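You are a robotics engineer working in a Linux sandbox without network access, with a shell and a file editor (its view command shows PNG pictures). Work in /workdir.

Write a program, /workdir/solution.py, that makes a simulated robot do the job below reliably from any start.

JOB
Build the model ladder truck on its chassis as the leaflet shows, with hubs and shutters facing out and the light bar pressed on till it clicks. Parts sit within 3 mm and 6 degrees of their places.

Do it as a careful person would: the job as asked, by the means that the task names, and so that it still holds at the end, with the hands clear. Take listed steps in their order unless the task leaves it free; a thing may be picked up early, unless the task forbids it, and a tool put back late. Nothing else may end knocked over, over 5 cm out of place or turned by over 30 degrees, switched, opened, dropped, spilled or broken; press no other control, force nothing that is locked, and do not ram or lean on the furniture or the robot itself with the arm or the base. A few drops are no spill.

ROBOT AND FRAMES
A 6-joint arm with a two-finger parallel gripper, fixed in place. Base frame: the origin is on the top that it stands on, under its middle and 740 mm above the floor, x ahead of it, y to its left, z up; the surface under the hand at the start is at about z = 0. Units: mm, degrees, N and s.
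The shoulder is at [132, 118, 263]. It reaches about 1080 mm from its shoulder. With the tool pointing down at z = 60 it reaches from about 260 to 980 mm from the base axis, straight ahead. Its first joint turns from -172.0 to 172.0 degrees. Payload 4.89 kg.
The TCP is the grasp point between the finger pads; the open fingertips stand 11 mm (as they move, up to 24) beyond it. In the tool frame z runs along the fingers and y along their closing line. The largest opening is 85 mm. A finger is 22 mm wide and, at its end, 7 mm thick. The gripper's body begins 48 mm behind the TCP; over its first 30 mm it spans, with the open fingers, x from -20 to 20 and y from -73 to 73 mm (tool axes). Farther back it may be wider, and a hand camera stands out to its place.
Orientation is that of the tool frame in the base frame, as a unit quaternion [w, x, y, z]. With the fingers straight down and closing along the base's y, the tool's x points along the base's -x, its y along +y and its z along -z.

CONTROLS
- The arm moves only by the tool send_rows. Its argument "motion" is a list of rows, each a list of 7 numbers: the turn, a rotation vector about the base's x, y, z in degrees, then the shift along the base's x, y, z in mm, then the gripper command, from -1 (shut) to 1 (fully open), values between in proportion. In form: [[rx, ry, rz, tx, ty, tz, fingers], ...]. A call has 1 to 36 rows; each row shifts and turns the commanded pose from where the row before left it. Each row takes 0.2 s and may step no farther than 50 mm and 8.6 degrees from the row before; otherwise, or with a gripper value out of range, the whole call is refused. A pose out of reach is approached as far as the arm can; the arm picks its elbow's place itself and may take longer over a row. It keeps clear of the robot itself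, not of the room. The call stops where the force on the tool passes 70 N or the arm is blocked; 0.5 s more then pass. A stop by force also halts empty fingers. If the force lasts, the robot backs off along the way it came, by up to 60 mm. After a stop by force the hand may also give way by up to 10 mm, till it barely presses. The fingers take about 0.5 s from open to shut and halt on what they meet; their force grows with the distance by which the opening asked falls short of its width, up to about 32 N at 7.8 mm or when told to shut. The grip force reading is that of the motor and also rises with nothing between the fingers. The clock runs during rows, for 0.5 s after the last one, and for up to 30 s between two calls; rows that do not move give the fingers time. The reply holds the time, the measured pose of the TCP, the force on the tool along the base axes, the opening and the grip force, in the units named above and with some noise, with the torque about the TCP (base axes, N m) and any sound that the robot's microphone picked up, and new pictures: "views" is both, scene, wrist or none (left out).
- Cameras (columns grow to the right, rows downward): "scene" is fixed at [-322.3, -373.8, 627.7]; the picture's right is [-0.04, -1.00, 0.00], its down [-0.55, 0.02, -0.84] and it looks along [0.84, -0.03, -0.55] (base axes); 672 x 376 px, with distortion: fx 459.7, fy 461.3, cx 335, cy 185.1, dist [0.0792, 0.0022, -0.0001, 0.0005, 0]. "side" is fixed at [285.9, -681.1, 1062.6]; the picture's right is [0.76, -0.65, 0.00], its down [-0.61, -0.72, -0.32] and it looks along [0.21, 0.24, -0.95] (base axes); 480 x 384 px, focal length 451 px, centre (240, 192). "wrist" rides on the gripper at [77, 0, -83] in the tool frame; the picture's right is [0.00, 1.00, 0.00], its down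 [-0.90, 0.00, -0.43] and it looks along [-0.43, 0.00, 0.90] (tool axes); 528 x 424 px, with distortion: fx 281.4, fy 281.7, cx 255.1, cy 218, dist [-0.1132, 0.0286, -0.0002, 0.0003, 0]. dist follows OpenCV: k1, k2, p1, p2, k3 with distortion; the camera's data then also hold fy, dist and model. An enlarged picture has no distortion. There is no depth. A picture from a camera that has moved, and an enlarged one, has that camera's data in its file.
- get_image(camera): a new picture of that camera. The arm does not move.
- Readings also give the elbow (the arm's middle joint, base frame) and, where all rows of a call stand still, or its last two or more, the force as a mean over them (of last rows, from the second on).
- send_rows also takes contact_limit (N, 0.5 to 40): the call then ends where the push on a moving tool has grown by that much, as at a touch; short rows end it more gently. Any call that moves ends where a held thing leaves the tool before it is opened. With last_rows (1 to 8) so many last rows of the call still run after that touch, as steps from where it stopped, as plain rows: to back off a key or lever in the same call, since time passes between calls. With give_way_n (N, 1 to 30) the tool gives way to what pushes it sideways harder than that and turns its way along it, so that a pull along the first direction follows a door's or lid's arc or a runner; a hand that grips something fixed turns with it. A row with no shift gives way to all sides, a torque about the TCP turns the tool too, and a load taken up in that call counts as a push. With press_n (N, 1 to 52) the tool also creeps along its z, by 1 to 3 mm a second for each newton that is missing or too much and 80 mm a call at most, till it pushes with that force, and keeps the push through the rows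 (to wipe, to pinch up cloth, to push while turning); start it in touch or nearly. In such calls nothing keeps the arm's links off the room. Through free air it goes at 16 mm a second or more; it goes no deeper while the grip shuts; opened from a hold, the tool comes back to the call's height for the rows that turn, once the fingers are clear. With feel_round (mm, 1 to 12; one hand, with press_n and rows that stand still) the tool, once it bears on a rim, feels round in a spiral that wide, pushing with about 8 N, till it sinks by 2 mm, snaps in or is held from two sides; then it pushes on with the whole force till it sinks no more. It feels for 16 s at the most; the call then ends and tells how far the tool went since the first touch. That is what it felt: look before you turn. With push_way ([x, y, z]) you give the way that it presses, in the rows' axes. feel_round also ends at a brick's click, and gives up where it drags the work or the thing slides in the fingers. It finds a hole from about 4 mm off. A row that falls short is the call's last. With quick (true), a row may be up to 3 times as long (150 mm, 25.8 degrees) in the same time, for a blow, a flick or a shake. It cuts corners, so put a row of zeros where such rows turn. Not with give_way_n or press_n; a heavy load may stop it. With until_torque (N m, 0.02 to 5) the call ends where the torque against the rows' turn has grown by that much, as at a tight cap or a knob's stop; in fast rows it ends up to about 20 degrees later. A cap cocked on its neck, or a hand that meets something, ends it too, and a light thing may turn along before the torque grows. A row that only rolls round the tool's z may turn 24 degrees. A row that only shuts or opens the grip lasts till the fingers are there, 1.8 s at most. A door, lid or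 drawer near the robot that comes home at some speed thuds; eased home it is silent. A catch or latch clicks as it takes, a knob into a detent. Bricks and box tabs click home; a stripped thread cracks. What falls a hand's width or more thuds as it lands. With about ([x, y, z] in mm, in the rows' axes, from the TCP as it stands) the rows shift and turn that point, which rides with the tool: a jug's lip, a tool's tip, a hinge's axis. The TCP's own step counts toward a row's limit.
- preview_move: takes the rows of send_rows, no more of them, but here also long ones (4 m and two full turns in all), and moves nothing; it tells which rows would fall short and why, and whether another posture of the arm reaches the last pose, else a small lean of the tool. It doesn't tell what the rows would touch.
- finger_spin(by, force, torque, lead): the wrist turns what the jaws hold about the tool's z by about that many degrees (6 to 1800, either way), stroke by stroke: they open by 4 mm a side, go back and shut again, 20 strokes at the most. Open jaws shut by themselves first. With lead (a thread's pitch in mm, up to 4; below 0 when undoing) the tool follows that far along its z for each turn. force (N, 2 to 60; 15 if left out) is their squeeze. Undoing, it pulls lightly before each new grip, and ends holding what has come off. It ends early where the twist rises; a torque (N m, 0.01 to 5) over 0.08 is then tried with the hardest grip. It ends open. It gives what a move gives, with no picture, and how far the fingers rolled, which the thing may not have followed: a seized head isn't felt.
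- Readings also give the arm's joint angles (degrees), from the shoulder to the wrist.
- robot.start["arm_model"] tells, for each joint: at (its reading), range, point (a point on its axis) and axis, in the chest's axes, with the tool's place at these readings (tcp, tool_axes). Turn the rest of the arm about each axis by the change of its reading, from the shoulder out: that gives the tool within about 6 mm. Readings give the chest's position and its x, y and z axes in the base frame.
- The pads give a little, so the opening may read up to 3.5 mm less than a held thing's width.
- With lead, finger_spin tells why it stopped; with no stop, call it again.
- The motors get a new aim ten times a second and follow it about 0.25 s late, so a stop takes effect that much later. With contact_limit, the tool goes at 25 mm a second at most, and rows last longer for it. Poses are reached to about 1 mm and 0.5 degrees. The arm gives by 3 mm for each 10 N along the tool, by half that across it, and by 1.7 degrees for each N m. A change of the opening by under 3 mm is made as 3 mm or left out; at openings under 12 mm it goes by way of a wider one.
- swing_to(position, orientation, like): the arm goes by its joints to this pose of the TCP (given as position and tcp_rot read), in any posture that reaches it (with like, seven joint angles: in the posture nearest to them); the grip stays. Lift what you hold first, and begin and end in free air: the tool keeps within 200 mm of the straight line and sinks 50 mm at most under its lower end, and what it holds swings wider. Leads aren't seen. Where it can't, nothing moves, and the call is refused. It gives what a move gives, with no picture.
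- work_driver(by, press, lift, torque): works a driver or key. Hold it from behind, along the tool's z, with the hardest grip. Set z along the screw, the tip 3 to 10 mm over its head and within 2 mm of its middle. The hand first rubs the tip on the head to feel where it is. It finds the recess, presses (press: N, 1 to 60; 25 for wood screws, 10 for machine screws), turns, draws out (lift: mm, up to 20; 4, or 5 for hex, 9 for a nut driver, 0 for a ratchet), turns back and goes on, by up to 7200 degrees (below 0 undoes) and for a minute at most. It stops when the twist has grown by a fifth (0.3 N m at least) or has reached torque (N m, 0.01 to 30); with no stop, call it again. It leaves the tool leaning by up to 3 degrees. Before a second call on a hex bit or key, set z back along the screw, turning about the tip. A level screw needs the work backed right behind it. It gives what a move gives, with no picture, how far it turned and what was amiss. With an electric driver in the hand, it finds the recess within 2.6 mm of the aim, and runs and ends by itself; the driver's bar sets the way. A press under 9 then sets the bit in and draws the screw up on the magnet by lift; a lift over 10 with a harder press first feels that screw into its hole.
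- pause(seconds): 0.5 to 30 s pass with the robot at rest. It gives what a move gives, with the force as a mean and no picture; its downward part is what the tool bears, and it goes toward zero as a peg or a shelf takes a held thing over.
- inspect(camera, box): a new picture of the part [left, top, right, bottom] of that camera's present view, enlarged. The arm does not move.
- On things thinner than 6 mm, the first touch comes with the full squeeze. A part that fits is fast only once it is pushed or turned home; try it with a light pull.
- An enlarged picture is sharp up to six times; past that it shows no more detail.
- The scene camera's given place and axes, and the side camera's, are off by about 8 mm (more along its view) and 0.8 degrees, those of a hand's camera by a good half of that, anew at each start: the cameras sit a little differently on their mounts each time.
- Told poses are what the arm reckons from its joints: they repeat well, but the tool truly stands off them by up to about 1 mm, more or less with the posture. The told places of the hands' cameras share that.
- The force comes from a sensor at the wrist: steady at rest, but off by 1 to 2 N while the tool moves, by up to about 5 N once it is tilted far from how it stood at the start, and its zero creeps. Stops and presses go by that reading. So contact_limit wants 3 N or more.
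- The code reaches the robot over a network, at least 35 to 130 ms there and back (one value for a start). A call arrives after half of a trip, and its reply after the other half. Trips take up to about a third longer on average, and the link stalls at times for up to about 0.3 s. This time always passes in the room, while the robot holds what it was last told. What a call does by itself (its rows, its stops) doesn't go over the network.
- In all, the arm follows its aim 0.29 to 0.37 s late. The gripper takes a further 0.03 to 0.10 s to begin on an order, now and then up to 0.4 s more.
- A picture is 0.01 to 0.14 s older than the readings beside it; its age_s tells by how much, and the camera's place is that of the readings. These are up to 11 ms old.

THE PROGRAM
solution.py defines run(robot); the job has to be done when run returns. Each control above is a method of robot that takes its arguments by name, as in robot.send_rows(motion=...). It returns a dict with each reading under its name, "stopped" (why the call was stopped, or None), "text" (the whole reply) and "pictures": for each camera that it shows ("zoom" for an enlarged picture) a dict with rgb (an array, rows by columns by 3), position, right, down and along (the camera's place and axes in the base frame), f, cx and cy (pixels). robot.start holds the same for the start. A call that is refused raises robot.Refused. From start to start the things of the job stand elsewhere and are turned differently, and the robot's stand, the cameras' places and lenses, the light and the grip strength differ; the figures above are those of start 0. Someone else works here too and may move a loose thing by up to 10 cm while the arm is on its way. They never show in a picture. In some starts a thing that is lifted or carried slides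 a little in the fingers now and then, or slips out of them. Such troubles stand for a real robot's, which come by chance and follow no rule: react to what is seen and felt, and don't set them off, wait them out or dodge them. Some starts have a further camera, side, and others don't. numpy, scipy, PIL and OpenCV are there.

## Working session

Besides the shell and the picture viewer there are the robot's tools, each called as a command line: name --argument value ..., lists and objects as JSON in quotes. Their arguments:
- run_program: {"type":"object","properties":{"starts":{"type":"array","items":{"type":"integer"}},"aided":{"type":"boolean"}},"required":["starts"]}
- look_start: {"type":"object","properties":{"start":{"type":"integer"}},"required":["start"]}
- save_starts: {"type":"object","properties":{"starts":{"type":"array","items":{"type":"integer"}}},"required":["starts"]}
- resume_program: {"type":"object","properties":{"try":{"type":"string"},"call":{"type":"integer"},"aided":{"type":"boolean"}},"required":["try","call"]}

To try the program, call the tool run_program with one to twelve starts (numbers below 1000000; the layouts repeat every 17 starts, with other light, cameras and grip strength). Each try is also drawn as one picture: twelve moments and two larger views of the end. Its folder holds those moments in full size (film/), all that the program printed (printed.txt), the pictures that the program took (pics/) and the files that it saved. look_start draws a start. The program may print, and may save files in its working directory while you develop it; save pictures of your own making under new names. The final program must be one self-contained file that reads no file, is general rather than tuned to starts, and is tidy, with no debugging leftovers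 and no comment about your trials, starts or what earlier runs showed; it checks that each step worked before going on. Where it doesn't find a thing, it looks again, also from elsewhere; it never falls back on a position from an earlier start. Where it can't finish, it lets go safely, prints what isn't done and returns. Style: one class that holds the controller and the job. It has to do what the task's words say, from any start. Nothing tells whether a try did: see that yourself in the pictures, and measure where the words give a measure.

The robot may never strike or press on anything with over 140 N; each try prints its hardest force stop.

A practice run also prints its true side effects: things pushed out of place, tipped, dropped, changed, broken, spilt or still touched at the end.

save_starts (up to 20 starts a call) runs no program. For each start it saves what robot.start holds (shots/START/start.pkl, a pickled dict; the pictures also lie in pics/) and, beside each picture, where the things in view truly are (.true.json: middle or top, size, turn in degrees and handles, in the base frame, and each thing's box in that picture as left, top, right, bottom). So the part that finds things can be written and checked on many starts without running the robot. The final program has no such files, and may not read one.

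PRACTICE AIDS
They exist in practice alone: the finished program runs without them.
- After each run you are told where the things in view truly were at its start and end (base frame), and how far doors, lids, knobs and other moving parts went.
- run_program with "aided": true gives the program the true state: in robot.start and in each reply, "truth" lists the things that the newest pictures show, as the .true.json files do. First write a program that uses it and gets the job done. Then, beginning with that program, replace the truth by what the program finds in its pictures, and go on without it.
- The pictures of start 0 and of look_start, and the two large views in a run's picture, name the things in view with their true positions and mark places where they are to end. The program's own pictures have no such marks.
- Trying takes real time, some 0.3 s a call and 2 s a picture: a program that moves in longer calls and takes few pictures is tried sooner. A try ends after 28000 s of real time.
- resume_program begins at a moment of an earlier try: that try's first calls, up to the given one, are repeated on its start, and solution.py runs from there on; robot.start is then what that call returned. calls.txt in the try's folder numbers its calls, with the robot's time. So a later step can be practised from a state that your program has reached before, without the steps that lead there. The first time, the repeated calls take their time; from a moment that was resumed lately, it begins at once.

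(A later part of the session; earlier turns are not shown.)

```bash
cd /workdir && cat dev/fit.py
```

```text
from arm import *


def spread(tilt, yaw, across, height):
    """How far a pose may be off: degrees about and millimetres along the horizontal and the vertical."""
    return np.r_[np.radians([tilt, tilt, yaw]), across, across, height]


def scale(view, point):
    """Pixels per millimetre at a point."""
    return view.f / max(project(view, point)[1], 20.0)


def matches_for(views, model, T, tolerance, others):
    found = []
    for view in views:
        pixels = max(0.7, tolerance * scale(view, apply(T, model.middle)))
        match = match_edges(view, model, T, int(2.5 * pixels + 2), 6, others)
        match.tolerance, match.floor = pixels, max(pixels, 0.5 * scale(view, apply(T, model.middle)))
        if len(match.local):
            found.append(match)
    return found


def fit(views, model, T, doubt, tolerances, others=(), expected=None):
    """Move the model from T onto the edges in the views; 'doubt' is the spread about the expected pose."""
    expected = T if expected is None else expected
    for tolerance in tolerances:
        matches = matches_for(views, model, T, tolerance, others)
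        for _ in range(4):
            H, b = np.diag(doubt ** -2.0), difference(expected, T) / doubt ** 2
            for match in matches:
                points = apply(T, match.local)
                error, weight, gradient = edge_errors(match, points, match.tolerance)
                J = np.c_[np.cross(points - T[:3, 3], gradient), gradient]
                weight = weight / (4 * match.floor ** 2)
                H, b = H + J.T @ (J * weight[:, None]), b + J.T @ (weight * error)
            T = nudged(T, np.linalg.solve(H, b))
    weights = np.concatenate([[]] + [edge_errors(m, apply(T, m.local), m.tolerance)[1] for m in matches])
    return Record(pose=squared(T), count=len(weights), support=weights.sum() / (len(weights) + 5))


def rough_mounts(anchors, views, model, T):
    """Guesses at the camera's place on its mount, the likeliest first, each with the model's pose that keeps to the
    anchor views; the other views are taken from round the model."""
    T, guesses = fit(anchors, model, T, spread(0.1, 2, 6, 10), (4, 2.5, 1.5)).pose, []
    for shift in itertools.product(range(-15, 16, 5), range(-15, 16, 5), range(-20, 21, 10)):
        for view in views:
            view.camera = view.told @ pose(shift)
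        place = shifted(T, anchors[0].told[:3, :3] @ shift)
        support = fit(views, model, place, spread(0.01, 0.01, 0.01, 0.01), [3.0]).support
        guesses.append(Record(mount=pose(shift), pose=place, support=support))
    return sorted(guesses, key=lambda guess: -guess.support)


def calibrate(stations, model, T, mount):
    """The camera's true place on its mount, and the model's pose, from groups of views taken round it."""
    wobble = np.zeros((len(stations), 6))
    doubt = np.r_[spread(0.3, 5, 20, 10), spread(0.6, 0.6, 5, 6), np.tile(spread(0.03, 0.03, 0.3, 0.3), len(stations))]
    first = T
    for view in sum(stations, []):
        view.camera = view.told @ mount
    for tolerance in (6, 4, 3, 2, 1.4, 1, 0.7, 0.5, 0.35):
        groups = [matches_for(views, model, T, tolerance, ()) for views in stations]
        for _ in range(3):
            H = np.diag(doubt ** -2.0)
            b = -np.r_[difference(T, first), difference(mount, np.eye(4)), wobble.ravel()] / doubt ** 2
            for k, matches in enumerate(groups):
                for match in matches:
                    points, camera = apply(T, match.local), match.view.camera
                    error, weight, gradient = edge_errors(match, points, match.tolerance)
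                    own = -np.c_[np.cross(points - camera[:3, 3], gradient), gradient]
                    J = np.zeros((len(error), len(doubt)))
                    J[:, :6] = np.c_[np.cross(points - T[:3, 3], gradient), gradient]
                    J[:, 6:12] = np.c_[own[:, :3] @ match.view.told[:3, :3], own[:, 3:] @ match.view.told[:3, :3]]
                    J[:, 12 + 6 * k:18 + 6 * k] = own
                    weight = weight / (4 * match.tolerance ** 2)
                    H, b = H + J.T @ (J * weight[:, None]), b + J.T @ (weight * error)
            step = np.linalg.solve(H, b)
            T, mount, wobble = nudged(T, step[:6]), nudged(mount, step[6:12]), wobble + step[12:].reshape(-1, 6)
            for views, off in zip(stations, wobble):
                for view in views:
                    view.camera = nudged(view.told @ mount, off)
    return mount, squared(T)
```

```bash
cd /workdir && cat dev/detect.py
```

```text
from fit import *


# ---------------------------------------------------------------- finding parts

CELL, LEVEL, DIRECTIONS = 2.0, 3.0, 8
GROUND_LEVELS, PART_LEVELS = 44, 30


def ramp(value, low, high):
    return np.clip((value - low) / (high - low), 0, 1)


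def colour_likeness(rgb):
    """How well each pixel passes for each of the kit's colours."""
    r, g, b = np.moveaxis(np.log(rgb.astype(np.float32) + 6), -1, 0)
    redder, bluer, value = r - g, b - g, rgb.max(-1).astype(np.float32)
    red = ramp(redder + bluer, 0.08, 0.3) * ramp(redder, 0.1, 0.3)
    blue = ramp(bluer - redder, 0.4, 0.6)
    warm = ramp(-bluer, 0.17, 0.33) * ramp(redder, -0.12, 0) * (1 - red)
    green = ramp(-redder - bluer, 0.12, 0.28) * (1 - warm)
    plain = np.clip(1 - red - blue - warm - green, 0, 1)
    black = np.maximum(plain * ramp(value, 160, 85), green * ramp(value, 50, 30))
    likeness = {BLACK: black, RUBBER: black * ramp(value, 130, 70),
                SILVER: plain * ramp(value, 60, 150), WHITE: plain * ramp(value, 70, 170),
                RED: red, BLUE: blue, YELLOW: warm, TAN: warm, GREY: plain * ramp(value, 260, 200),
                CHROME: ramp(value, 55, 100)}
    return np.stack([likeness[k] for k in range(COLOURS)], -1)


def colour_agreement(views, model, T, others=()):
    """The share of the model's visible surface that has its colour in the views, and a weight for that surface."""
    agreeing = area = 0.0
    for view in views:
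        eye, size = view.camera[:3, 3], scale(view, apply(T, model.middle))
        corners = project(view, apply(T, model.corners))[0]
        low, high = np.maximum(corners.min(0), 1), np.minimum(corners.max(0), view.size - 2)
        pitch = max(1, round(np.sqrt(np.prod(np.sort(model.high - model.low)[1:])) * size / 26))
        low = np.ceil(low / pitch) * pitch
        if np.any(high <= low):
            continue
        pixels = np.mgrid[low[0]:high[0]:pitch, low[1]:high[1]:pitch].reshape(2, -1).T
        rays = sight(view, pixels)
        distance, face = cast(model, T, eye, rays)
        shows = distance < cast_all([*view.blockers, *others], eye, rays)
        if not shows.any():
            continue
        colour, upward = model.colour[face[shows]], model.normals[face[shows]] @ T[2, :3]
        rgb = sample(view.rgb, pixels[shows])
        likeness, value = colour_likeness(rgb), rgb.max(1)
        if RUBBER in colour:
            # A hub mirrors whatever is round it, but it is always far brighter than its tyre.
            likeness[:, CHROME] = ramp(value / (np.median(value[colour == RUBBER]) + 1), 1.5, 2.2)
            likeness[:, RUBBER] = likeness[:, BLACK] * (1 - likeness[:, CHROME])
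        own = likeness[np.arange(len(colour)), colour]
        mirrors = np.isin(colour, (SILVER, WHITE)) & (upward < 0.7)
        own = np.where(mirrors, np.maximum(own, 0.7 * (1 - likeness[:, RED]) * (1 - likeness[:, BLUE])), own)
        agreeing, area = agreeing + own.sum() * pitch ** 2 / size, area + len(own) * pitch ** 2 / size
    return agreeing / max(area, 1e-6), area


def plan_layer(views, origin, cells):
    """Colours and edge directions of what lies in one level plane, averaged over the views."""
    total = np.zeros((cells[1], cells[0], COLOURS + DIRECTIONS), np.float32)
    count = np.full(total.shape[:2], 0.3, np.float32)
    angles = np.arange(DIRECTIONS, dtype=np.float32) * np.float32(2 * np.pi / DIRECTIONS)
    for view in views:
        corners = on_level(view, np.array([(0, 0), (1, 0), (0, 1), (1, 1)]) * view.size, origin[2, 3])
        corners = apply(inverse(origin), corners)[:, :2] / CELL
        low, high = np.maximum(corners.min(0), 0).astype(int), np.minimum(corners.max(0), cells).astype(int)
        if np.any(high - low < 4):
            continue
        grid = np.mgrid[low[0]:high[0], low[1]:high[1], :1][..., 0].T * CELL
        pixels = project(view, apply(origin, grid))[0].astype(np.float32)
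        if not hasattr(view, "soft"):
            view.soft = cv2.GaussianBlur(view.rgb, (0, 0), 0.35 * CELL * scale(view, apply(origin, grid.mean((0, 1)))))
        rgb = cv2.remap(view.soft, pixels, None, cv2.INTER_LINEAR, borderMode=cv2.BORDER_REPLICATE)
        tone = np.sqrt(rgb.astype(np.float32) + 8) * 16
        gx, gy = (cv2.Sobel(tone, -1, dx, 1 - dx, scale=1 / 8) for dx in (1, 0))
        along, cross, power = (np.sum(t, 2, keepdims=True) for t in (gx * gx - gy * gy, 2 * gx * gy, gx * gx + gy * gy))
        edges = np.maximum(along * np.cos(angles) + cross * np.sin(angles), 0) / (power + 14.0 ** 2)
        seen = inside(view, pixels, 3)
        window = np.s_[low[1]:high[1], low[0]:high[0]]
        total[window] += np.concatenate([colour_likeness(rgb), edges ** 2], 2) * seen[..., None]
        count[window] += seen
    return np.moveaxis(total * (255 / count[..., None]), 2, 0).astype(np.uint8)


def make_plan(views, frame, low, high, supports):
    """A stack of level plans over a rectangle of the frame; 'supports' are the boxes that things can lie on."""
    margin = 160.0
    origin = frame @ pose((*np.subtract(low, margin), -MAT_SIZE[2]))
    cells = ((np.subtract(high, low) + 2 * margin) / CELL).astype(int)
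    first = int(margin / CELL)
    spots = np.mgrid[first:cells[0] - first:2, first:cells[1] - first:2].reshape(2, -1).T
    points = apply(origin, np.c_[spots * CELL, np.zeros(len(spots))])
    heights = np.zeros((2, len(spots)))
    for support, (height, rim) in itertools.product(supports, zip(heights, (-15, 25))):
        over = np.all(np.abs((points - support[0]) @ support[2:4].T) < support[1, :2] + rim, 1)
        height[over] = np.maximum(height[over], support[0, 2] + support[1, 2] - origin[2, 3])
    either = heights[0] != heights[1]
    ground = np.round(np.r_[heights[0], heights[1, either]] / LEVEL).astype(int)
    levels = GROUND_LEVELS + PART_LEVELS
    return Record(views=views, frame=frame, origin=origin, cells=cells, spots=np.vstack([spots, spots[either]]),
                  ground=ground, filled=np.zeros(levels, bool),
                  layers=np.zeros((levels, COLOURS + DIRECTIONS, cells[1], cells[0]), np.uint8))


def resting(model, face):
    """The model's pose when it lies on a level plane, turned by 'face', with its middle over the origin."""
    middle = face @ model.middle
    return pose((-middle[0], -middle[1], -(model.corners @ face[2]).min()), face)


def settled(part, T, height):
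    """T as the part comes to rest on a level plane, rolling downhill from how it stands."""
    spokes, up = part.model.middle - part.model.corners, T[2, :3]
    steps = 0.03 * np.vstack([np.zeros(3), directions(300)])
    for _ in range(80):
        options = unit(up + steps)
        up = options[(spokes @ options.T).max(0).argmin()]
    face = max(FACES, key=lambda f: f[2] @ up)[2]
    level = nudged(T, np.r_[turn_between(T[:3, :3] @ (face if face @ up > 0.995 else up), -DOWNWARD), 0, 0, 0])
    level = shifted(level, apply(T, part.model.middle) - apply(level, part.model.middle))
    return raised(level, height - apply(level, part.model.corners)[:, 2].min())


def laid_flat(part, T, height):
    """T set squarely down on the level plane that it nearly lies on, or None."""
    level = settled(part, T, height)
    rise = apply(T, part.model.middle)[2] - apply(level, part.model.middle)[2]
    squarely = np.abs(level[2, :3]).max() > 0.9999
    return level if squarely and abs(rise) < 1.5 and apart(T, level)[1] < 70 / part.model.radius + 1 else None


def top_pattern(model, T):
    """Points to test for a model seen from above: on its surface, just beside it and on its edges."""
    eye, random = np.array([0.0, 0.0, 4000.0]), np.random.default_rng(0)
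    xy = np.arange(-model.radius - 8, model.radius + 8, 1.0)
    grid = np.stack([*np.meshgrid(xy, xy), np.zeros((len(xy),) * 2)], -1)
    rays = unit(grid.reshape(-1, 3) - eye)
    distance, face = (a.reshape(grid.shape[:2]) for a in cast(model, T, eye, rays))
    grid[..., 2] = np.where(face >= 0, eye[2] + np.minimum(distance, 1e5) * rays[:, 2].reshape(face.shape), 0)
    away, nearest = ndimage.distance_transform_edt(face < 0, return_indices=True)
    grid[..., 2], colour = grid[..., 2][tuple(nearest)], model.colour[face[tuple(nearest)]]
    share = np.where(face >= 0, np.bincount(colour[face >= 0])[colour] ** -0.5, 0).ravel()
    on = random.choice(share.size, 70, p=share / share.sum())
    beside = random.choice(np.flatnonzero((away > 2.5) & (away < 6)), 40)
    above = Record(camera=pose(eye, np.diag([1.0, -1.0, -1.0])), f=16000.0, centre=np.full(2, 800.0),
                   size=np.full(2, 1600), blockers=[])
    edges = visible_edges(above, model, T, 3)
    on_edge = random.choice(len(edges.local), 140)
    grid, colour = grid.reshape(-1, 3), colour.ravel()
    wire = apply(T, wireframe(model))
    wire = wire[np.argsort(wire[:, 2])]
    under = wire[np.unique(np.round(wire[:, :2] / max(4.0, model.radius / 7)), axis=0, return_index=True)[1]]
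    return Record(pose=T, under=under, points=np.vstack([grid[on], grid[beside], apply(T, edges.local[on_edge])]),
                  colour=np.r_[colour[on], colour[beside]], normal=-heading(edges.normal[on_edge].T),
                  weight=np.r_[np.full(70, 0.45 / 70), np.full(40, -0.25 / 40), np.full(140, 0.8 / 140)] / 255)


def pattern_scores(plan, pattern, spots, ground, yaw, stride):
    """How well a pattern, thinned out by 'stride', agrees with the plan at each spot."""
    direction = np.round((pattern.normal + yaw) * DIRECTIONS / 180).astype(int) % DIRECTIONS
    channel = np.r_[pattern.colour, COLOURS + direction][::stride]
    x, y, z = np.round(pattern.points[::stride] @ turn("z", yaw).T / [CELL, CELL, LEVEL]).astype(int).T
    z = np.minimum(z, PART_LEVELS - 1)
    for level in np.unique(np.unique(ground)[:, None] + np.unique(z)):
        if not plan.filled[level]:
            plan.layers[level] = plan_layer(plan.views, raised(plan.origin, level * LEVEL), plan.cells)
            plan.filled[level] = True
    a, b, c, _ = plan.layers.strides
    index = (ground * a + spots[:, 1] * c + spots[:, 0])[:, None] + (z * a + channel * b + y * c + x)
    return plan.layers.ravel().take(index, mode="clip").astype(np.float32) @ pattern.weight[::stride].astype(np.float32)


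def yaw_step(model):
    return np.clip(np.degrees(5.0 / model.radius), 3.0, 10.0)


def refined(plan, pattern, spot, ground, yaws):
    """The best score of a pattern close to a spot, and its pose there."""
    spots = spot + np.mgrid[-3:4, -3:4].reshape(2, -1).T
    scores = np.array([pattern_scores(plan, pattern, spots, np.full(len(spots), ground), yaw, 1) for yaw in yaws])
    i, j = np.unravel_index(scores.argmax(), scores.shape)
    return scores[i, j], plan.origin @ pose((*spots[j] * CELL, ground * LEVEL), turn("z", yaws[i])) @ pattern.pose


def search_upright(plan, part, known, count):
    """The likeliest poses of a part that stands upright, outside the known pieces."""
    model = part.model
    pattern, step = top_pattern(model, resting(model, np.eye(3))), yaw_step(model)
    yaws = np.arange(0, 360, step)
    coarse = np.array([pattern_scores(plan, pattern, plan.spots, plan.ground, yaw, 2) for yaw in yaws])
    best, found, kept = coarse.max(0), [], []
    middles = apply(plan.origin, np.c_[plan.spots * CELL, plan.ground * LEVEL + apply(pattern.pose, model.middle)[2]])
    for block in (b for p in known for b in moved(p.pose, p.kind.bulk)):
        best[np.all(np.abs((middles - block[0]) @ block[2:].T) < block[1] + 4, 1)] = -1
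    for _ in range(8 * count):
        k = best.argmax()
        best[(np.abs(plan.spots - plan.spots[k]).max(1) <= 3) & (plan.ground == plan.ground[k])] = -1
        turns = yaws[coarse[:, k].argmax()] + np.add.outer(np.arange(4) * 90, np.arange(-3, 4) * step / 3).ravel()
        found.append(refined(plan, pattern, plan.spots[k], plan.ground[k], turns))
    for _, place in sorted(found, key=lambda entry: -entry[0]):
        if all(np.linalg.norm(apply(place, model.middle) - apply(other, model.middle)) > 8 for other in kept):
            kept.append(place)
    return kept[:count]


def relief_of(plan, known):
    """The height of the mat and the known pieces over the plan's cells: as it is, and with its rims worn off."""
    solids = [apply(inverse(plan.origin) @ p.pose, s.corners) for p in known for s in p.kind.model.solids]
    solids.append(apply(inverse(plan.origin) @ plan.frame, box(*MAT_SIZE[:2] / 2, (-MAT_SIZE[2], 0), 0).corners))
    relief = np.zeros(plan.cells[::-1], np.float32)
    for corners in sorted(solids, key=lambda c: c[:, 2].max()):
        outline = cv2.convexHull(np.round(corners[:, :2] / CELL).astype(np.int32))
        cv2.fillConvexPoly(relief, outline, float(corners[:, 2].max()))
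    return relief, cv2.erode(relief, np.ones((5, 5)))


def fallen_scores(plan, pattern, spots, reliefs, step):
    """For each spot, the best score of a pattern that is lowered on to the reliefs, with its ground and yaw."""
    best = np.full((3, len(spots)), -1.0)
    for yaw, relief in itertools.product(np.arange(0, 360, step), reliefs):
        x, y, _ = np.round(pattern.under @ turn("z", yaw).T / CELL).astype(int).T
        heights = relief.ravel().take((spots @ [1, plan.cells[0]])[:, None] + y * plan.cells[0] + x, mode="clip")
        ground = np.round((heights - pattern.under[:, 2]).max(1) / LEVEL).astype(int).clip(0, GROUND_LEVELS - 1)
        score = pattern_scores(plan, pattern, spots, ground, yaw, 2)
        best = np.where(score > best[0], [score, ground, np.full(len(spots), yaw)], best)
    return best


def search_fallen(plan, part, known, count):
    """The likeliest poses of a part that may lie any way up, on or against the known pieces."""
    model, step, reliefs = part.model, yaw_step(part.model), relief_of(plan, known)
    slanted = [cv2.Rodrigues(turn_between(up, -DOWNWARD))[0] for up in directions(170)]
    faces = [R for R in distinct([*part.faces, *slanted], part.alike) if np.ptp(model.corners @ R[2]) < 125]
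    patterns = [top_pattern(model, resting(model, R)) for R in faces]
    spots = np.unique(plan.spots, axis=0)
    promise = np.max([fallen_scores(plan, p, spots, reliefs[1:], 1.5 * step)[0] for p in patterns[:len(part.faces)]], 0)
    promise_map = np.zeros(plan.cells, np.float32)
    promise_map[tuple(spots.T)] = promise
    spots = spots[np.argsort(-cv2.dilate(promise_map, np.ones((5, 5)))[tuple(spots.T)] - 0.3 * promise)[:350]]
    found, kept = [], []
    for rank, pattern in enumerate(patterns):
        score, ground, yaw = fallen_scores(plan, pattern, spots, reliefs, step)
        for _ in range(3):
            k = score.argmax()
            value, place = refined(plan, pattern, spots[k], int(ground[k]), yaw[k] + np.arange(-2, 3) * step / 2.5)
            found.append((value + 0.05 * (rank < len(part.faces)), place))
            score[np.abs(spots - spots[k]).max(1) < 8] = -1
    for _, place in sorted(found, key=lambda entry: -entry[0]):
        middle = apply(place, model.middle)
        if sum(np.linalg.norm(middle - apply(other, model.middle)) < 15 for other in kept) < count / 3:
            kept.append(place)
    return kept[:count]


def alike_apart(part, A, B, distance, angle):
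    """Whether two poses of a part differ, in whichever of its alike turns."""
    middle = pose(part.model.middle)
    return all(exceeds(A @ middle, B @ T @ middle, distance, angle) for T in part.alike)


def appraise(views, model, T, doubt, tolerances, others=(), expected=None):
    """Fit the model and rate it by its edges and colours; 'evidence' serves to compare poses."""
    result = fit(views, model, T, doubt, tolerances, others, expected)
    result.colour, area = colour_agreement(views, model, result.pose, others)
    result.rating = result.support * result.colour
    result.evidence = result.count * (result.support - 0.4) - area * (1 - result.colour) / 20
    return result


def best_variant(views, part, variants, first, doubt, tolerances, others=()):
    """The best of a fitted pose and the poses that it is easily mistaken for; 'lead' is by how much."""
    results = [first] + [appraise(views, part.model, first.pose @ T, doubt, tolerances, others) for T in variants]
    best = max(results, key=lambda r: r.evidence)
    rivals = [r.evidence for r in results if alike_apart(part, r.pose, best.pose, 4, 20)]
    best.lead = best.evidence - max(rivals, default=-np.inf)
    return best


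def jolts(model):
    """Small motions of a model, by some millimetres at its rim, from which to begin a fit afresh."""
    size = model.high - model.low
    turning = np.minimum(10 / np.sqrt(size @ size - size ** 2), 0.45)
    steps = np.random.default_rng(0).normal(size=(30, 6)) * np.r_[turning, 4, 4, 4]
    return [nudged(pose(model.middle), step) @ pose(-model.middle) for step in steps]


def views_of(views, point, count):
    """The views that show a point nearest to their middle."""
    off = [np.abs(project(v, point)[0] / v.size - 0.5).max() for v in views]
    return [views[k] for k in np.argsort(off)[:count] if off[k] < 0.55]


def detect(plan, part, known, barred, fallen):
    """Rated poses of a part in the plan, the best first, that keep out of the known pieces and barred boxes."""
    filled = [p for p in known if not fallen or p.name != "cab shell"]
    taken = np.concatenate([barred, *[moved(p.pose, p.kind.bulk) for p in filled]])
    others, results = [(p.kind.model, p.pose) for p in known], []
    doubt = spread(12, 10, 5, 6) if fallen else spread(4, 4, 4, 3)
    tolerances = (4, 2.5, 1.5, 1.0, 0.8) if fallen else (2.5, 1.5, 0.8)
    for T in search_fallen(plan, part, known, 45) if fallen else search_upright(plan, part, known, 5):
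        views = views_of(plan.views, apply(T, part.model.middle), 5 if fallen else 4)
        result = appraise(views, part.model, T, doubt, tolerances, others)
        if result.support > 0.5 and not fallen:
            result = best_variant(views, part, part.mistakes, result, doubt, tolerances, others)
        if clearance(moved(result.pose, part.bulk), taken) > (-6.8 if fallen else -3):
            results.append(result)
    kept = []
    for result in sorted(results, key=lambda r: -r.rating):
        if all(alike_apart(part, result.pose, other.pose, 5, 20) for other in kept):
            kept.append(result)
    return kept


def on_level(view, pixels, height):
    """Where the rays through pixels meet a level plane."""
    rays, eye = sight(view, pixels), view.camera[:3, 3]
    return eye + rays * ((height - eye[2]) / np.minimum(rays[..., 2:], -1e-3))


def is_green(rgb):
    r, g, b = np.moveaxis(rgb.astype(np.float32) + 5, -1, 0)
    return (g * g > 1.22 * r * b) & (g > np.maximum(r, b))


def find_mat(views, height, cell):
    """Pose of the green mat's top, with x along its length, or None."""
    count = int(3000 / cell)
    plan = np.zeros((count, count), np.uint8)
    for view in views:
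        green = cv2.morphologyEx(is_green(cv2.GaussianBlur(view.rgb, (0, 0), 1)).astype(np.uint8),
                                 cv2.MORPH_OPEN, np.ones((3, 3)))
        points = on_level(view, np.argwhere(green)[:, ::-1], height)[:, :2]
        cells = (points[np.linalg.norm(points, axis=1) < 1400] / cell + count / 2).astype(int)
        plan[cells[:, 1], cells[:, 0]] = 1
    plan = cv2.morphologyEx(plan, cv2.MORPH_CLOSE, np.ones((3, 3)))
    plan = cv2.morphologyEx(plan, cv2.MORPH_OPEN, np.ones((3, 3)))
    labels = cv2.connectedComponents(cv2.dilate(plan, np.ones((int(120 / cell),) * 2)))[1] * plan
    if not labels.any():
        return None
    cells = np.argwhere(labels == np.bincount(labels[labels > 0]).argmax())[:, ::-1]
    middle, size, angle = cv2.minAreaRect(((cells + 0.5 - count / 2) * cell).astype(np.float32))
    angle += 90 * (size[1] > size[0])
    angle += 180 * (abs(wrapped(angle - heading(middle))) > 90)
    return pose((*middle, height), turn("z", angle))
```

```bash
cd /workdir && cat dev/search.py dev/job.py
```

```text
class Part2:
    # ------------------------------------------------------------ finding things

    def survey(self, points, slant=8.0):
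        """Views of the points from above."""
        yaw = heading(self.mat[:3, 0])
        return [self.photograph(point, 130.0) for point in points if self.go_look(point, yaw, slant, 300.0)]

    def survey_mat(self, slant=8.0, beyond=0.0):
        xs, ys = np.linspace(-375 - beyond, 375 + beyond, 7), np.array([-115 - beyond, 0, 115 + beyond])
        return self.survey([apply(self.mat, (x, y, 0)) for k, x in enumerate(xs) for y in ys * (-1) ** k], slant)

    def furnish(self, sides):
        """The mat, the table and the leaflet that leans beside the mat, as obstacles."""
        length, width, thickness = MAT_SIZE / [2, 2, 1]
        ground = blocks((length, width, (-60, 0)), (2000, 2000, (-200, -thickness)))
        leaflets = [moved(pose((0, (width + 28) * k, -thickness), turn("z", 90 - 90 * k) @ turn("x", -26)),
                          blocks((218, (0, 60), (0, 325)))) for k in sides]
        self.room = moved(self.mat, np.concatenate([ground, *leaflets]))

    def glimpse_mat(self):
        """A rough pose of the mat from the first pictures, or from new ones with the hand turned elsewhere."""
        pictures = list(self.robot.start["pictures"].values())
        for _ in range(4):
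            mat = find_mat([make_view(p) for p in pictures], MAT_SIZE[2], 8)
            if mat is not None:
                return mat
            self.glide(pose(self.tool[:3, 3] + [0, 0, 40], turn("z", 90) @ self.tool[:3, :3]))
            pictures = [self.robot.get_image(camera=c)["pictures"][c] for c in ("scene", "wrist")]
        raise RuntimeError("the mat is not to be seen")

    def seek_on_mat(self, views, part):
        """Rated poses of the chassis, or of the truck, in a survey of the mat."""
        plan = make_plan(views, self.mat, (-300, -200), (300, 220), self.room[:1])
        return detect(plan, part, [], self.room[:0], False)

    def get_bearings(self):
        """Find the mat, the chassis and the parts; the chassis also shows how the camera sits on the hand."""
        if self.mat is not None: return  # DEV
        self.mat = self.glimpse_mat()
        for slant in (8.0, 20.0, 0.0):
            self.furnish(SIDES)
            views = self.survey_mat(slant)
            found = self.seek_on_mat(views, self.chassis.kind)
            if found and found[0].rating > 0.35 and self.calibrate_on(found[0].pose, views):
                break
        else:
            raise RuntimeError("the chassis is not to be found")
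        for view in views:
            view.camera = view.told @ self.mount_error
        mat = find_mat(views, self.chassis.pose[2, 3], 3)
        self.mat = mat @ pose(rotation=turn("z", 180 * (apply(inverse(mat), middle_of(self.chassis))[1] < 0)))
        self.furnish([1])
        self.take_stock(views)

    def calibrate_on(self, T, survey):
        """Measure the chassis, seen at T in the survey, and the camera's mount; returns whether both fit well."""
        self.chassis.pose, model, stations = T, self.chassis.kind.model, []
        for yaw, slant in [(0, 10), (-80, 10), (-150, 25), (0, 45), (80, 45), (150, 10)]:
            if self.go_look(apply(T, (0, 0, 30)), heading(T[:3, 0]) + yaw, slant, 260.0):
                stations.append([self.photograph(apply(T, (x, 0, 30)), 85.0) for x in (-75, 75)])
        best = 0.6
        for guess in rough_mounts(views_of(survey, T[:3, 3], 4), [views[0] for views in stations], model, T)[:8]:
            mount_error, T = calibrate(stations, model, guess.pose, guess.mount)
            support = fit(sum(stations, []), model, T, spread(1, 1, 1, 1), [0.35]).support
            log("calibrated", off(mount_error, np.eye(4)), T[:3, 3], heading(T[:3, 0]), support, guess.mount[:3, 3])  # DEV
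            if support > best:
                best, self.mount_error, self.chassis.pose, self.chassis.sure = support, mount_error, T, True
            if best > 0.76:
                break
        return self.chassis.sure

    def loose(self):
        return [p for p in self.pieces if p.name in SEARCH_ORDER and not p.step and p is not self.held]

    def take_stock(self, views, low=(-480, -260), high=(480, 280)):
        """Check the loose pieces against new views, and search these for the ones that are not where they were."""
        for piece in self.loose():
            near = [] if piece.pose is None else views_of(views, middle_of(piece), 4)
            if near:
                others = self.bodies(piece)
                seen = appraise(near, piece.kind.model, piece.pose, spread(1, 2, 1.5, 1), (1.5, 0.8), others)
                if seen.count > 60 and seen.rating < 0.4:
                    log("gone:", piece.name, rated(seen))  # DEV
                    self.lose(piece)
        missing = sorted((p for p in self.loose() if p.pose is None), key=lambda p: SEARCH_ORDER.index(p.name))
        if not missing:
            return
        supports = np.concatenate([self.room[:1], moved(self.chassis.pose, self.chassis.kind.bulk[:1])])
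        plan = make_plan(views, self.mat, low, high, supports)
        dump("stock", self, views, low, high)  # DEV
        leaflet = moved(self.mat, blocks((215, (200, 400), (-20, 100))))
        for fallen, least in ((False, 0.56), (True, 0.35)):
            for piece in (p for p in missing if p.pose is None and (fallen or not p.fallen)):
                cradled = not fallen and piece.name == "wheel"
                known = [p for p in self.known() if p.name != "cradle" or not cradled]
                found = detect(plan, KIT["cradled wheel"] if cradled else piece.kind, known, leaflet, fallen)
                log("search", piece.name, fallen, np.array([r.rating for r in found[:4]]), *[np.r_[apply(inverse(self.mat), r.pose[:3, 3]), r.pose[2, :3]] for r in found[:1]]) if fallen or DEBUG.calls > 100 else 0  # DEV
                piece.guesses = [r.pose for r in found[:4] if r.rating > least - 0.06 * cradled]
                piece.fallen = fallen and (piece.fallen or bool(piece.guesses))
                if piece.guesses and found[0].rating > 0.5:
                    piece.pose = piece.guesses.pop(0)
                    if cradled:
                        self.pieces.append(new_piece("cradle", piece.pose))

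    def lose(self, piece):
        """Note that a piece is no longer where it was."""
        if piece is self.held:
            piece.last_seen, piece.fallen, self.held = self.tool[:3, 3] + 20 * self.tool[:3, 2], True, None
        elif piece.pose is not None:
            piece.last_seen = middle_of(piece)
        piece.pose, piece.sure = None, False

    def examine(self, piece, T):
        """Measure a loose piece in close views from several sides, beginning with the guess T."""
        part, others, views = piece.kind, self.bodies(piece), []
        point = apply(T, part.model.middle)
        across = heading(T[:3, 1 if abs(T[2, 1]) < 0.7 else 2])
        across += 180 * (abs(wrapped(across - heading(-self.tool[:3, 0]))) > 90)
        doubt, tolerances = spread(10 if piece.fallen else 4, 5, 4, 3), (3, 2, 1.2, 0.8, 0.5, 0.35)
        variants, seen = part.mistakes + (part.tumbles if piece.fallen else []), Record(pose=T, rating=0.0)
        for yaw, slant in ((25, 12), (-30, 48), (150, 48), (70, 48)):
            if self.go_look(point, across + yaw, slant, max(185.0, 2.6 * part.model.radius), views, others):
                views.append(self.photograph(point, part.model.radius + 18))
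            if len(views) > (2 if piece.fallen else 1):
                seen = appraise(views, part.model, T, doubt, tolerances, others)
                if piece.fallen and seen.rating < 0.55:
                    seen = best_variant(views, part, jolts(part.model), seen, doubt, tolerances, others)
                seen = best_variant(views, part, variants, seen, spread(2, 3, 2, 2), tolerances[1:], others)
                log("examine", piece.name, rated(seen), off(seen.pose, T))  # DEV
                if seen.lead > 40 or seen.rating < 0.25:
                    break
        level = laid_flat(part, seen.pose, self.mat[2, 3])
        if level is not None and seen.rating:
            seen = appraise(views, part.model, level, spread(0.1, 2, 2, 0.4), tolerances[-3:], others)
        if views: snap("examine " + piece.name, views, part.model, seen.pose, others)  # DEV
        return seen

    def search_near(self, point):
        x, y, _ = apply(inverse(self.mat), point)
        spots = [(x + 70 * i, y + 70 * j * (-1) ** i, 15) for i in (-1, 0, 1) for j in (-1, 0, 1)]
        self.take_stock(self.survey(apply(self.mat, spots)), (x - 140, y - 140), (x + 140, y + 140))

    def locate(self, piece):
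        """Measure a loose piece, searching for it, ever more widely, if it is not where it was."""
        likeliest = Record(pose=None, rating=0.42)
        for search in (None, "near", (8.0, 0.0), (22.0, 70.0), (38.0, 30.0)):
            if search == "near" and piece.last_seen is not None:
                self.search_near(piece.last_seen)
            elif isinstance(search, tuple):
                self.take_stock(self.survey_mat(*search))
            guesses, piece.guesses = [T for T in (piece.pose, *piece.guesses) if T is not None], []
            for T in guesses:
                seen = self.examine(piece, T)
                if seen.rating > (0.5 if piece.fallen and not piece.sure else 0.42):
                    piece.pose = seen.pose
                    return
                likeliest = max(likeliest, seen, key=lambda r: r.rating)
            self.lose(piece)
        piece.pose = likeliest.pose
        if piece.pose is None:
            raise LookupError(f"the {piece.name} is not to be found")

    def mounted(self):
        return [p for p in self.pieces if p.step]

    def truck(self):
        """The truck as far as it is built, as one kind of thing in the chassis' frame."""
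        places = [(p.kind, inverse(self.chassis.pose) @ p.pose) for p in self.mounted()]
        return Record(model=shape(*[placed(s, T) for part, T in places for s in part.model.solids]), mistakes=[],
                      bulk=np.concatenate([moved(T, part.bulk) for part, T in places]), alike=[np.eye(4)])

    def move_truck(self, T):
        motion = T @ inverse(self.chassis.pose)
        for piece in self.mounted():
            piece.pose = squared(motion @ piece.pose)

    def sight_truck(self, views, others=()):
        """Fit the truck to the views and move what is known of it along."""
        model, T = self.truck().model, self.chassis.pose
        seen = fit(views, model, T, spread(0.08, 0.5, 1.0, 0.4), (1.5, 1.0, 0.6, 0.4, 0.3), others)
        if seen.support < 0.66:
            # The long edges fit even when the truck has been moved along its length.
            rivals = [fit(views, model, T @ pose((x, 0, 0)), spread(0.08, 3, 6, 0.4), (6, 4, 2.5, 1.5, 0.8, 0.5, 0.3),
                          others) for x in range(-100, 101, 10)]
            rivals = [r for r in rivals if r.support > seen.support + 0.04]
            seen = max([seen, *rivals], key=lambda r: r.count * (r.support - 0.4))
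        log("  truck s%.2f n%d" % (seen.support, seen.count), off(seen.pose, T))  # DEV
        if seen.support < 0.6: snap("truck", views, model, seen.pose, others)  # DEV
        if seen.count > 60:
            self.chassis.sure = seen.support > 0.45 and not exceeds(seen.pose, T, 12, 6)
            if not self.chassis.sure:
                raise RuntimeError("the truck is not where it was")
            self.move_truck(seen.pose)

    def find_truck(self):
        """Search the mat for the truck, which has been moved."""
        views, truck = self.survey_mat(), self.truck()
        found = self.seek_on_mat(views, truck)
        found.append(appraise(views_of(views, middle_of(self.chassis), 4), truck.model, self.chassis.pose,
                              spread(1, 4, 4, 1), (2.5, 1.5, 0.8)))
        best = max(found, key=lambda r: r.rating)
        log("find truck", rated(best), off(best.pose, self.chassis.pose))  # DEV
        if best.rating < 0.4:
            raise RuntimeError("the truck is not to be found")
        level = pose((*best.pose[:2, 3], self.chassis.pose[2, 3]), turn("z", heading(best.pose[:3, 0])))
        self.move_truck(level)
        self.sight_truck(views_of(views, middle_of(self.chassis), 6))
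class Part5:
    # ------------------------------------------------------------ the steps

    def plan(self, piece, step):
        """A way to take the piece that the arm can really follow: squarely if it can be, else roughly, or None."""
        for _ in range(12):
            site = self.site(piece)
            move = plan_move(piece.kind, piece.pose, self.seat_of(step), site)
            move = move or plan_snatch(piece.kind, piece.pose, site)
            if move is None:
                break
            log("plan w%.0f+%.0f" % (move.width, move.opening - move.width), "tip", move.grip[:3, 3] + move.grip[:3, 2] * tip_reach(move.width), "dir", move.grip[:3, 2], "lean %.0f" % np.degrees(np.arccos(-move.tool[2, 2].clip(-1, 1))), "cost", move.cost, "" if move.spare is None else move.spare[2, :4], "" if move.square else "SNATCH")  # DEV
            if self.way_to(move.tool) is not None:
                return move
            self.refused.append(move.tool)
        return None

    def recover(self, step):
        """After a mishap, get the hand free and empty."""
        for attempt in range(5):
            try:
                if self.held and not self.holds(self.held):
                    width = self.held.width
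                    self.lose(self.held)
                    self.set_opening(width + 7)
                if self.held:
                    self.draw_off(step)
                self.rise(50.0)
                if not self.chassis.sure:
                    self.find_truck()
                if self.held:
                    (self.put_down if attempt < 3 else self.release)()
                return
            except TROUBLES as trouble:
                log("  more trouble", trouble)  # DEV
                print(f"While recovering: {trouble}.")
        raise RuntimeError("the hand could not be freed")

    def next_piece(self, step):
        """The loose piece to use for a step: one that has gone astray, else the nearest to the seat."""
        seat = self.seat_of(step)
        return min((p for p in self.loose() if p.name == step.name),
                   key=lambda p: -1.0 if p.pose is None else apart(p.pose, seat)[0])

    def advance(self, piece, step, may_push):
        """Bring a piece one stage nearer to its seat; returns whether it should now be in it."""
        seat = self.seat_of(step)
        if piece.pose is None and piece.taken_at is not None and np.hypot(*(piece.last_seen - seat[:3, 3])[:2]) < 70:
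            piece.pose = seat
        self.locate(piece)
        distance, angle = self.misfit(piece, step)
        if may_push and piece.kind.way[2] and distance < piece.kind.entry + 1 and angle < 8:
            if distance > 1.2 or angle > 2.0 or piece.kind.snaps:
                self.push_home(piece, step)
            return True
        move = self.plan(piece, step)
        if move is None:
            self.shove(piece)
            return False
        self.pick(piece, move)
        if not move.square:
            self.lift_off(piece)
        self.draw_off(step)
        self.rise(35.0)
        self.sight_hold()
        if move.spare is not None or not move.square:
            self.put_down(move.spare)
            return False
        self.insert(step)
        return True

    def mount(self, step):
        """Do one step of the leaflet, trying again after mishaps."""
        self.shunned, troubles = [], 0
        for attempt in range(14):
            piece = self.next_piece(step)
            try:
                if troubles > 1 and piece.pose is not None:
                    self.search_near(middle_of(piece))
                if self.advance(piece, step, attempt % 3 < 2) and self.check(piece, step):
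                    piece.step = step
                    return
                troubles = 0
            except TROUBLES as trouble:
                log("TROUBLE", trouble, *([] if isinstance(trouble, RuntimeError) else [traceback.format_exc()[-700:]]))  # DEV
                print(f"At the {step.name}: {trouble}.")
                troubles += 1
                self.recover(step)
        raise RuntimeError(f"the {step.name} could not be mounted")

    def inspect_truck(self):
        """Look the truck over from both sides; returns the pieces that are not in their places."""
        views, T = [], self.chassis.pose
        for side, x in [(1, -75), (1, 55), (-1, 55), (-1, -75)]:
            point = apply(T, (x, 0, 60))
            if self.go_look(point, heading(side * T[:3, 1]), 48, 240.0):
                views.append(self.photograph(point, 85.0))
        self.sight_truck(views)
        doubtful, hosts = [], [step.host for step in STEPS]
        for piece in (p for p in self.mounted()[1:] if p.name not in hosts):
            seat = self.seat_of(piece.step)
            seen = appraise(views, piece.kind.model, seat, spread(1, 1, 1.5, 1), (2, 1.2, 0.6, 0.4), self.bodies(piece))
            log("final", piece.name, rated(seen), off(seen.pose, seat), off(seen.pose, self.chassis.pose @ piece.step.place)[:3])  # DEV
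            if seen.count > 60 and (seen.rating < 0.32 or exceeds(seen.pose, seat, 2.4, 4.5)):
                doubtful.append(piece)
        snap("final", views, KIT["bell"].model, np.eye(4))  # DEV
        amiss = []
        for piece in doubtful:
            step, piece.step = piece.step, None
            if self.check(piece, step):
                piece.step = step
            else:
                amiss.append((piece, step))
        return amiss

    def is_free(self, piece, step):
        """Whether a piece can be taken off its seat without lifting others."""
        others = np.concatenate([moved(p.pose, p.kind.bulk) for p in self.mounted()[1:]])
        return clearance(moved(shifted(self.seat_of(step), -8 * self.way_of(step)), piece.kind.bulk), others) > -1.5

    def undone(self):
        return [step for step in STEPS if not any(p.step is step for p in self.pieces)]

    def build(self):
        self.get_bearings()
        for _ in range(3):
            for step in self.undone():
                checkpoint(self, step)  # DEV
                self.mount(step)
            checkpoint(self, Record(name="end"))  # DEV
            for piece, step in self.inspect_truck():
                if not self.is_free(piece, step):
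                    raise RuntimeError(f"the {piece.name} is out of place under other parts")
            if not self.undone():
                return

    def stand_clear(self):
        """End with the hand empty and well above the work."""
        if self.held and self.holds(self.held):
            self.release()
        self.held = None
        self.set_opening(max(self.opening, 30.0))
        self.follow(between(self.target, raised(self.target, max(10.0, 260 - self.tool[2, 3])), 20.0, 6.0)[1:])

    def work(self):
        for action in (self.build, self.stand_clear):
            try:
                action()
            except Exception as trouble:
                log("FAILED", traceback.format_exc()[-900:])  # DEV
                print(f"Stopped: {trouble}.")
        missing = ", ".join(step.name for step in self.undone())
        print(f"Not mounted: {missing}." if missing else "The truck is built.")


def run(robot):
    return dev_run(robot)  # DEV
    TruckBuilder(robot).work()
```

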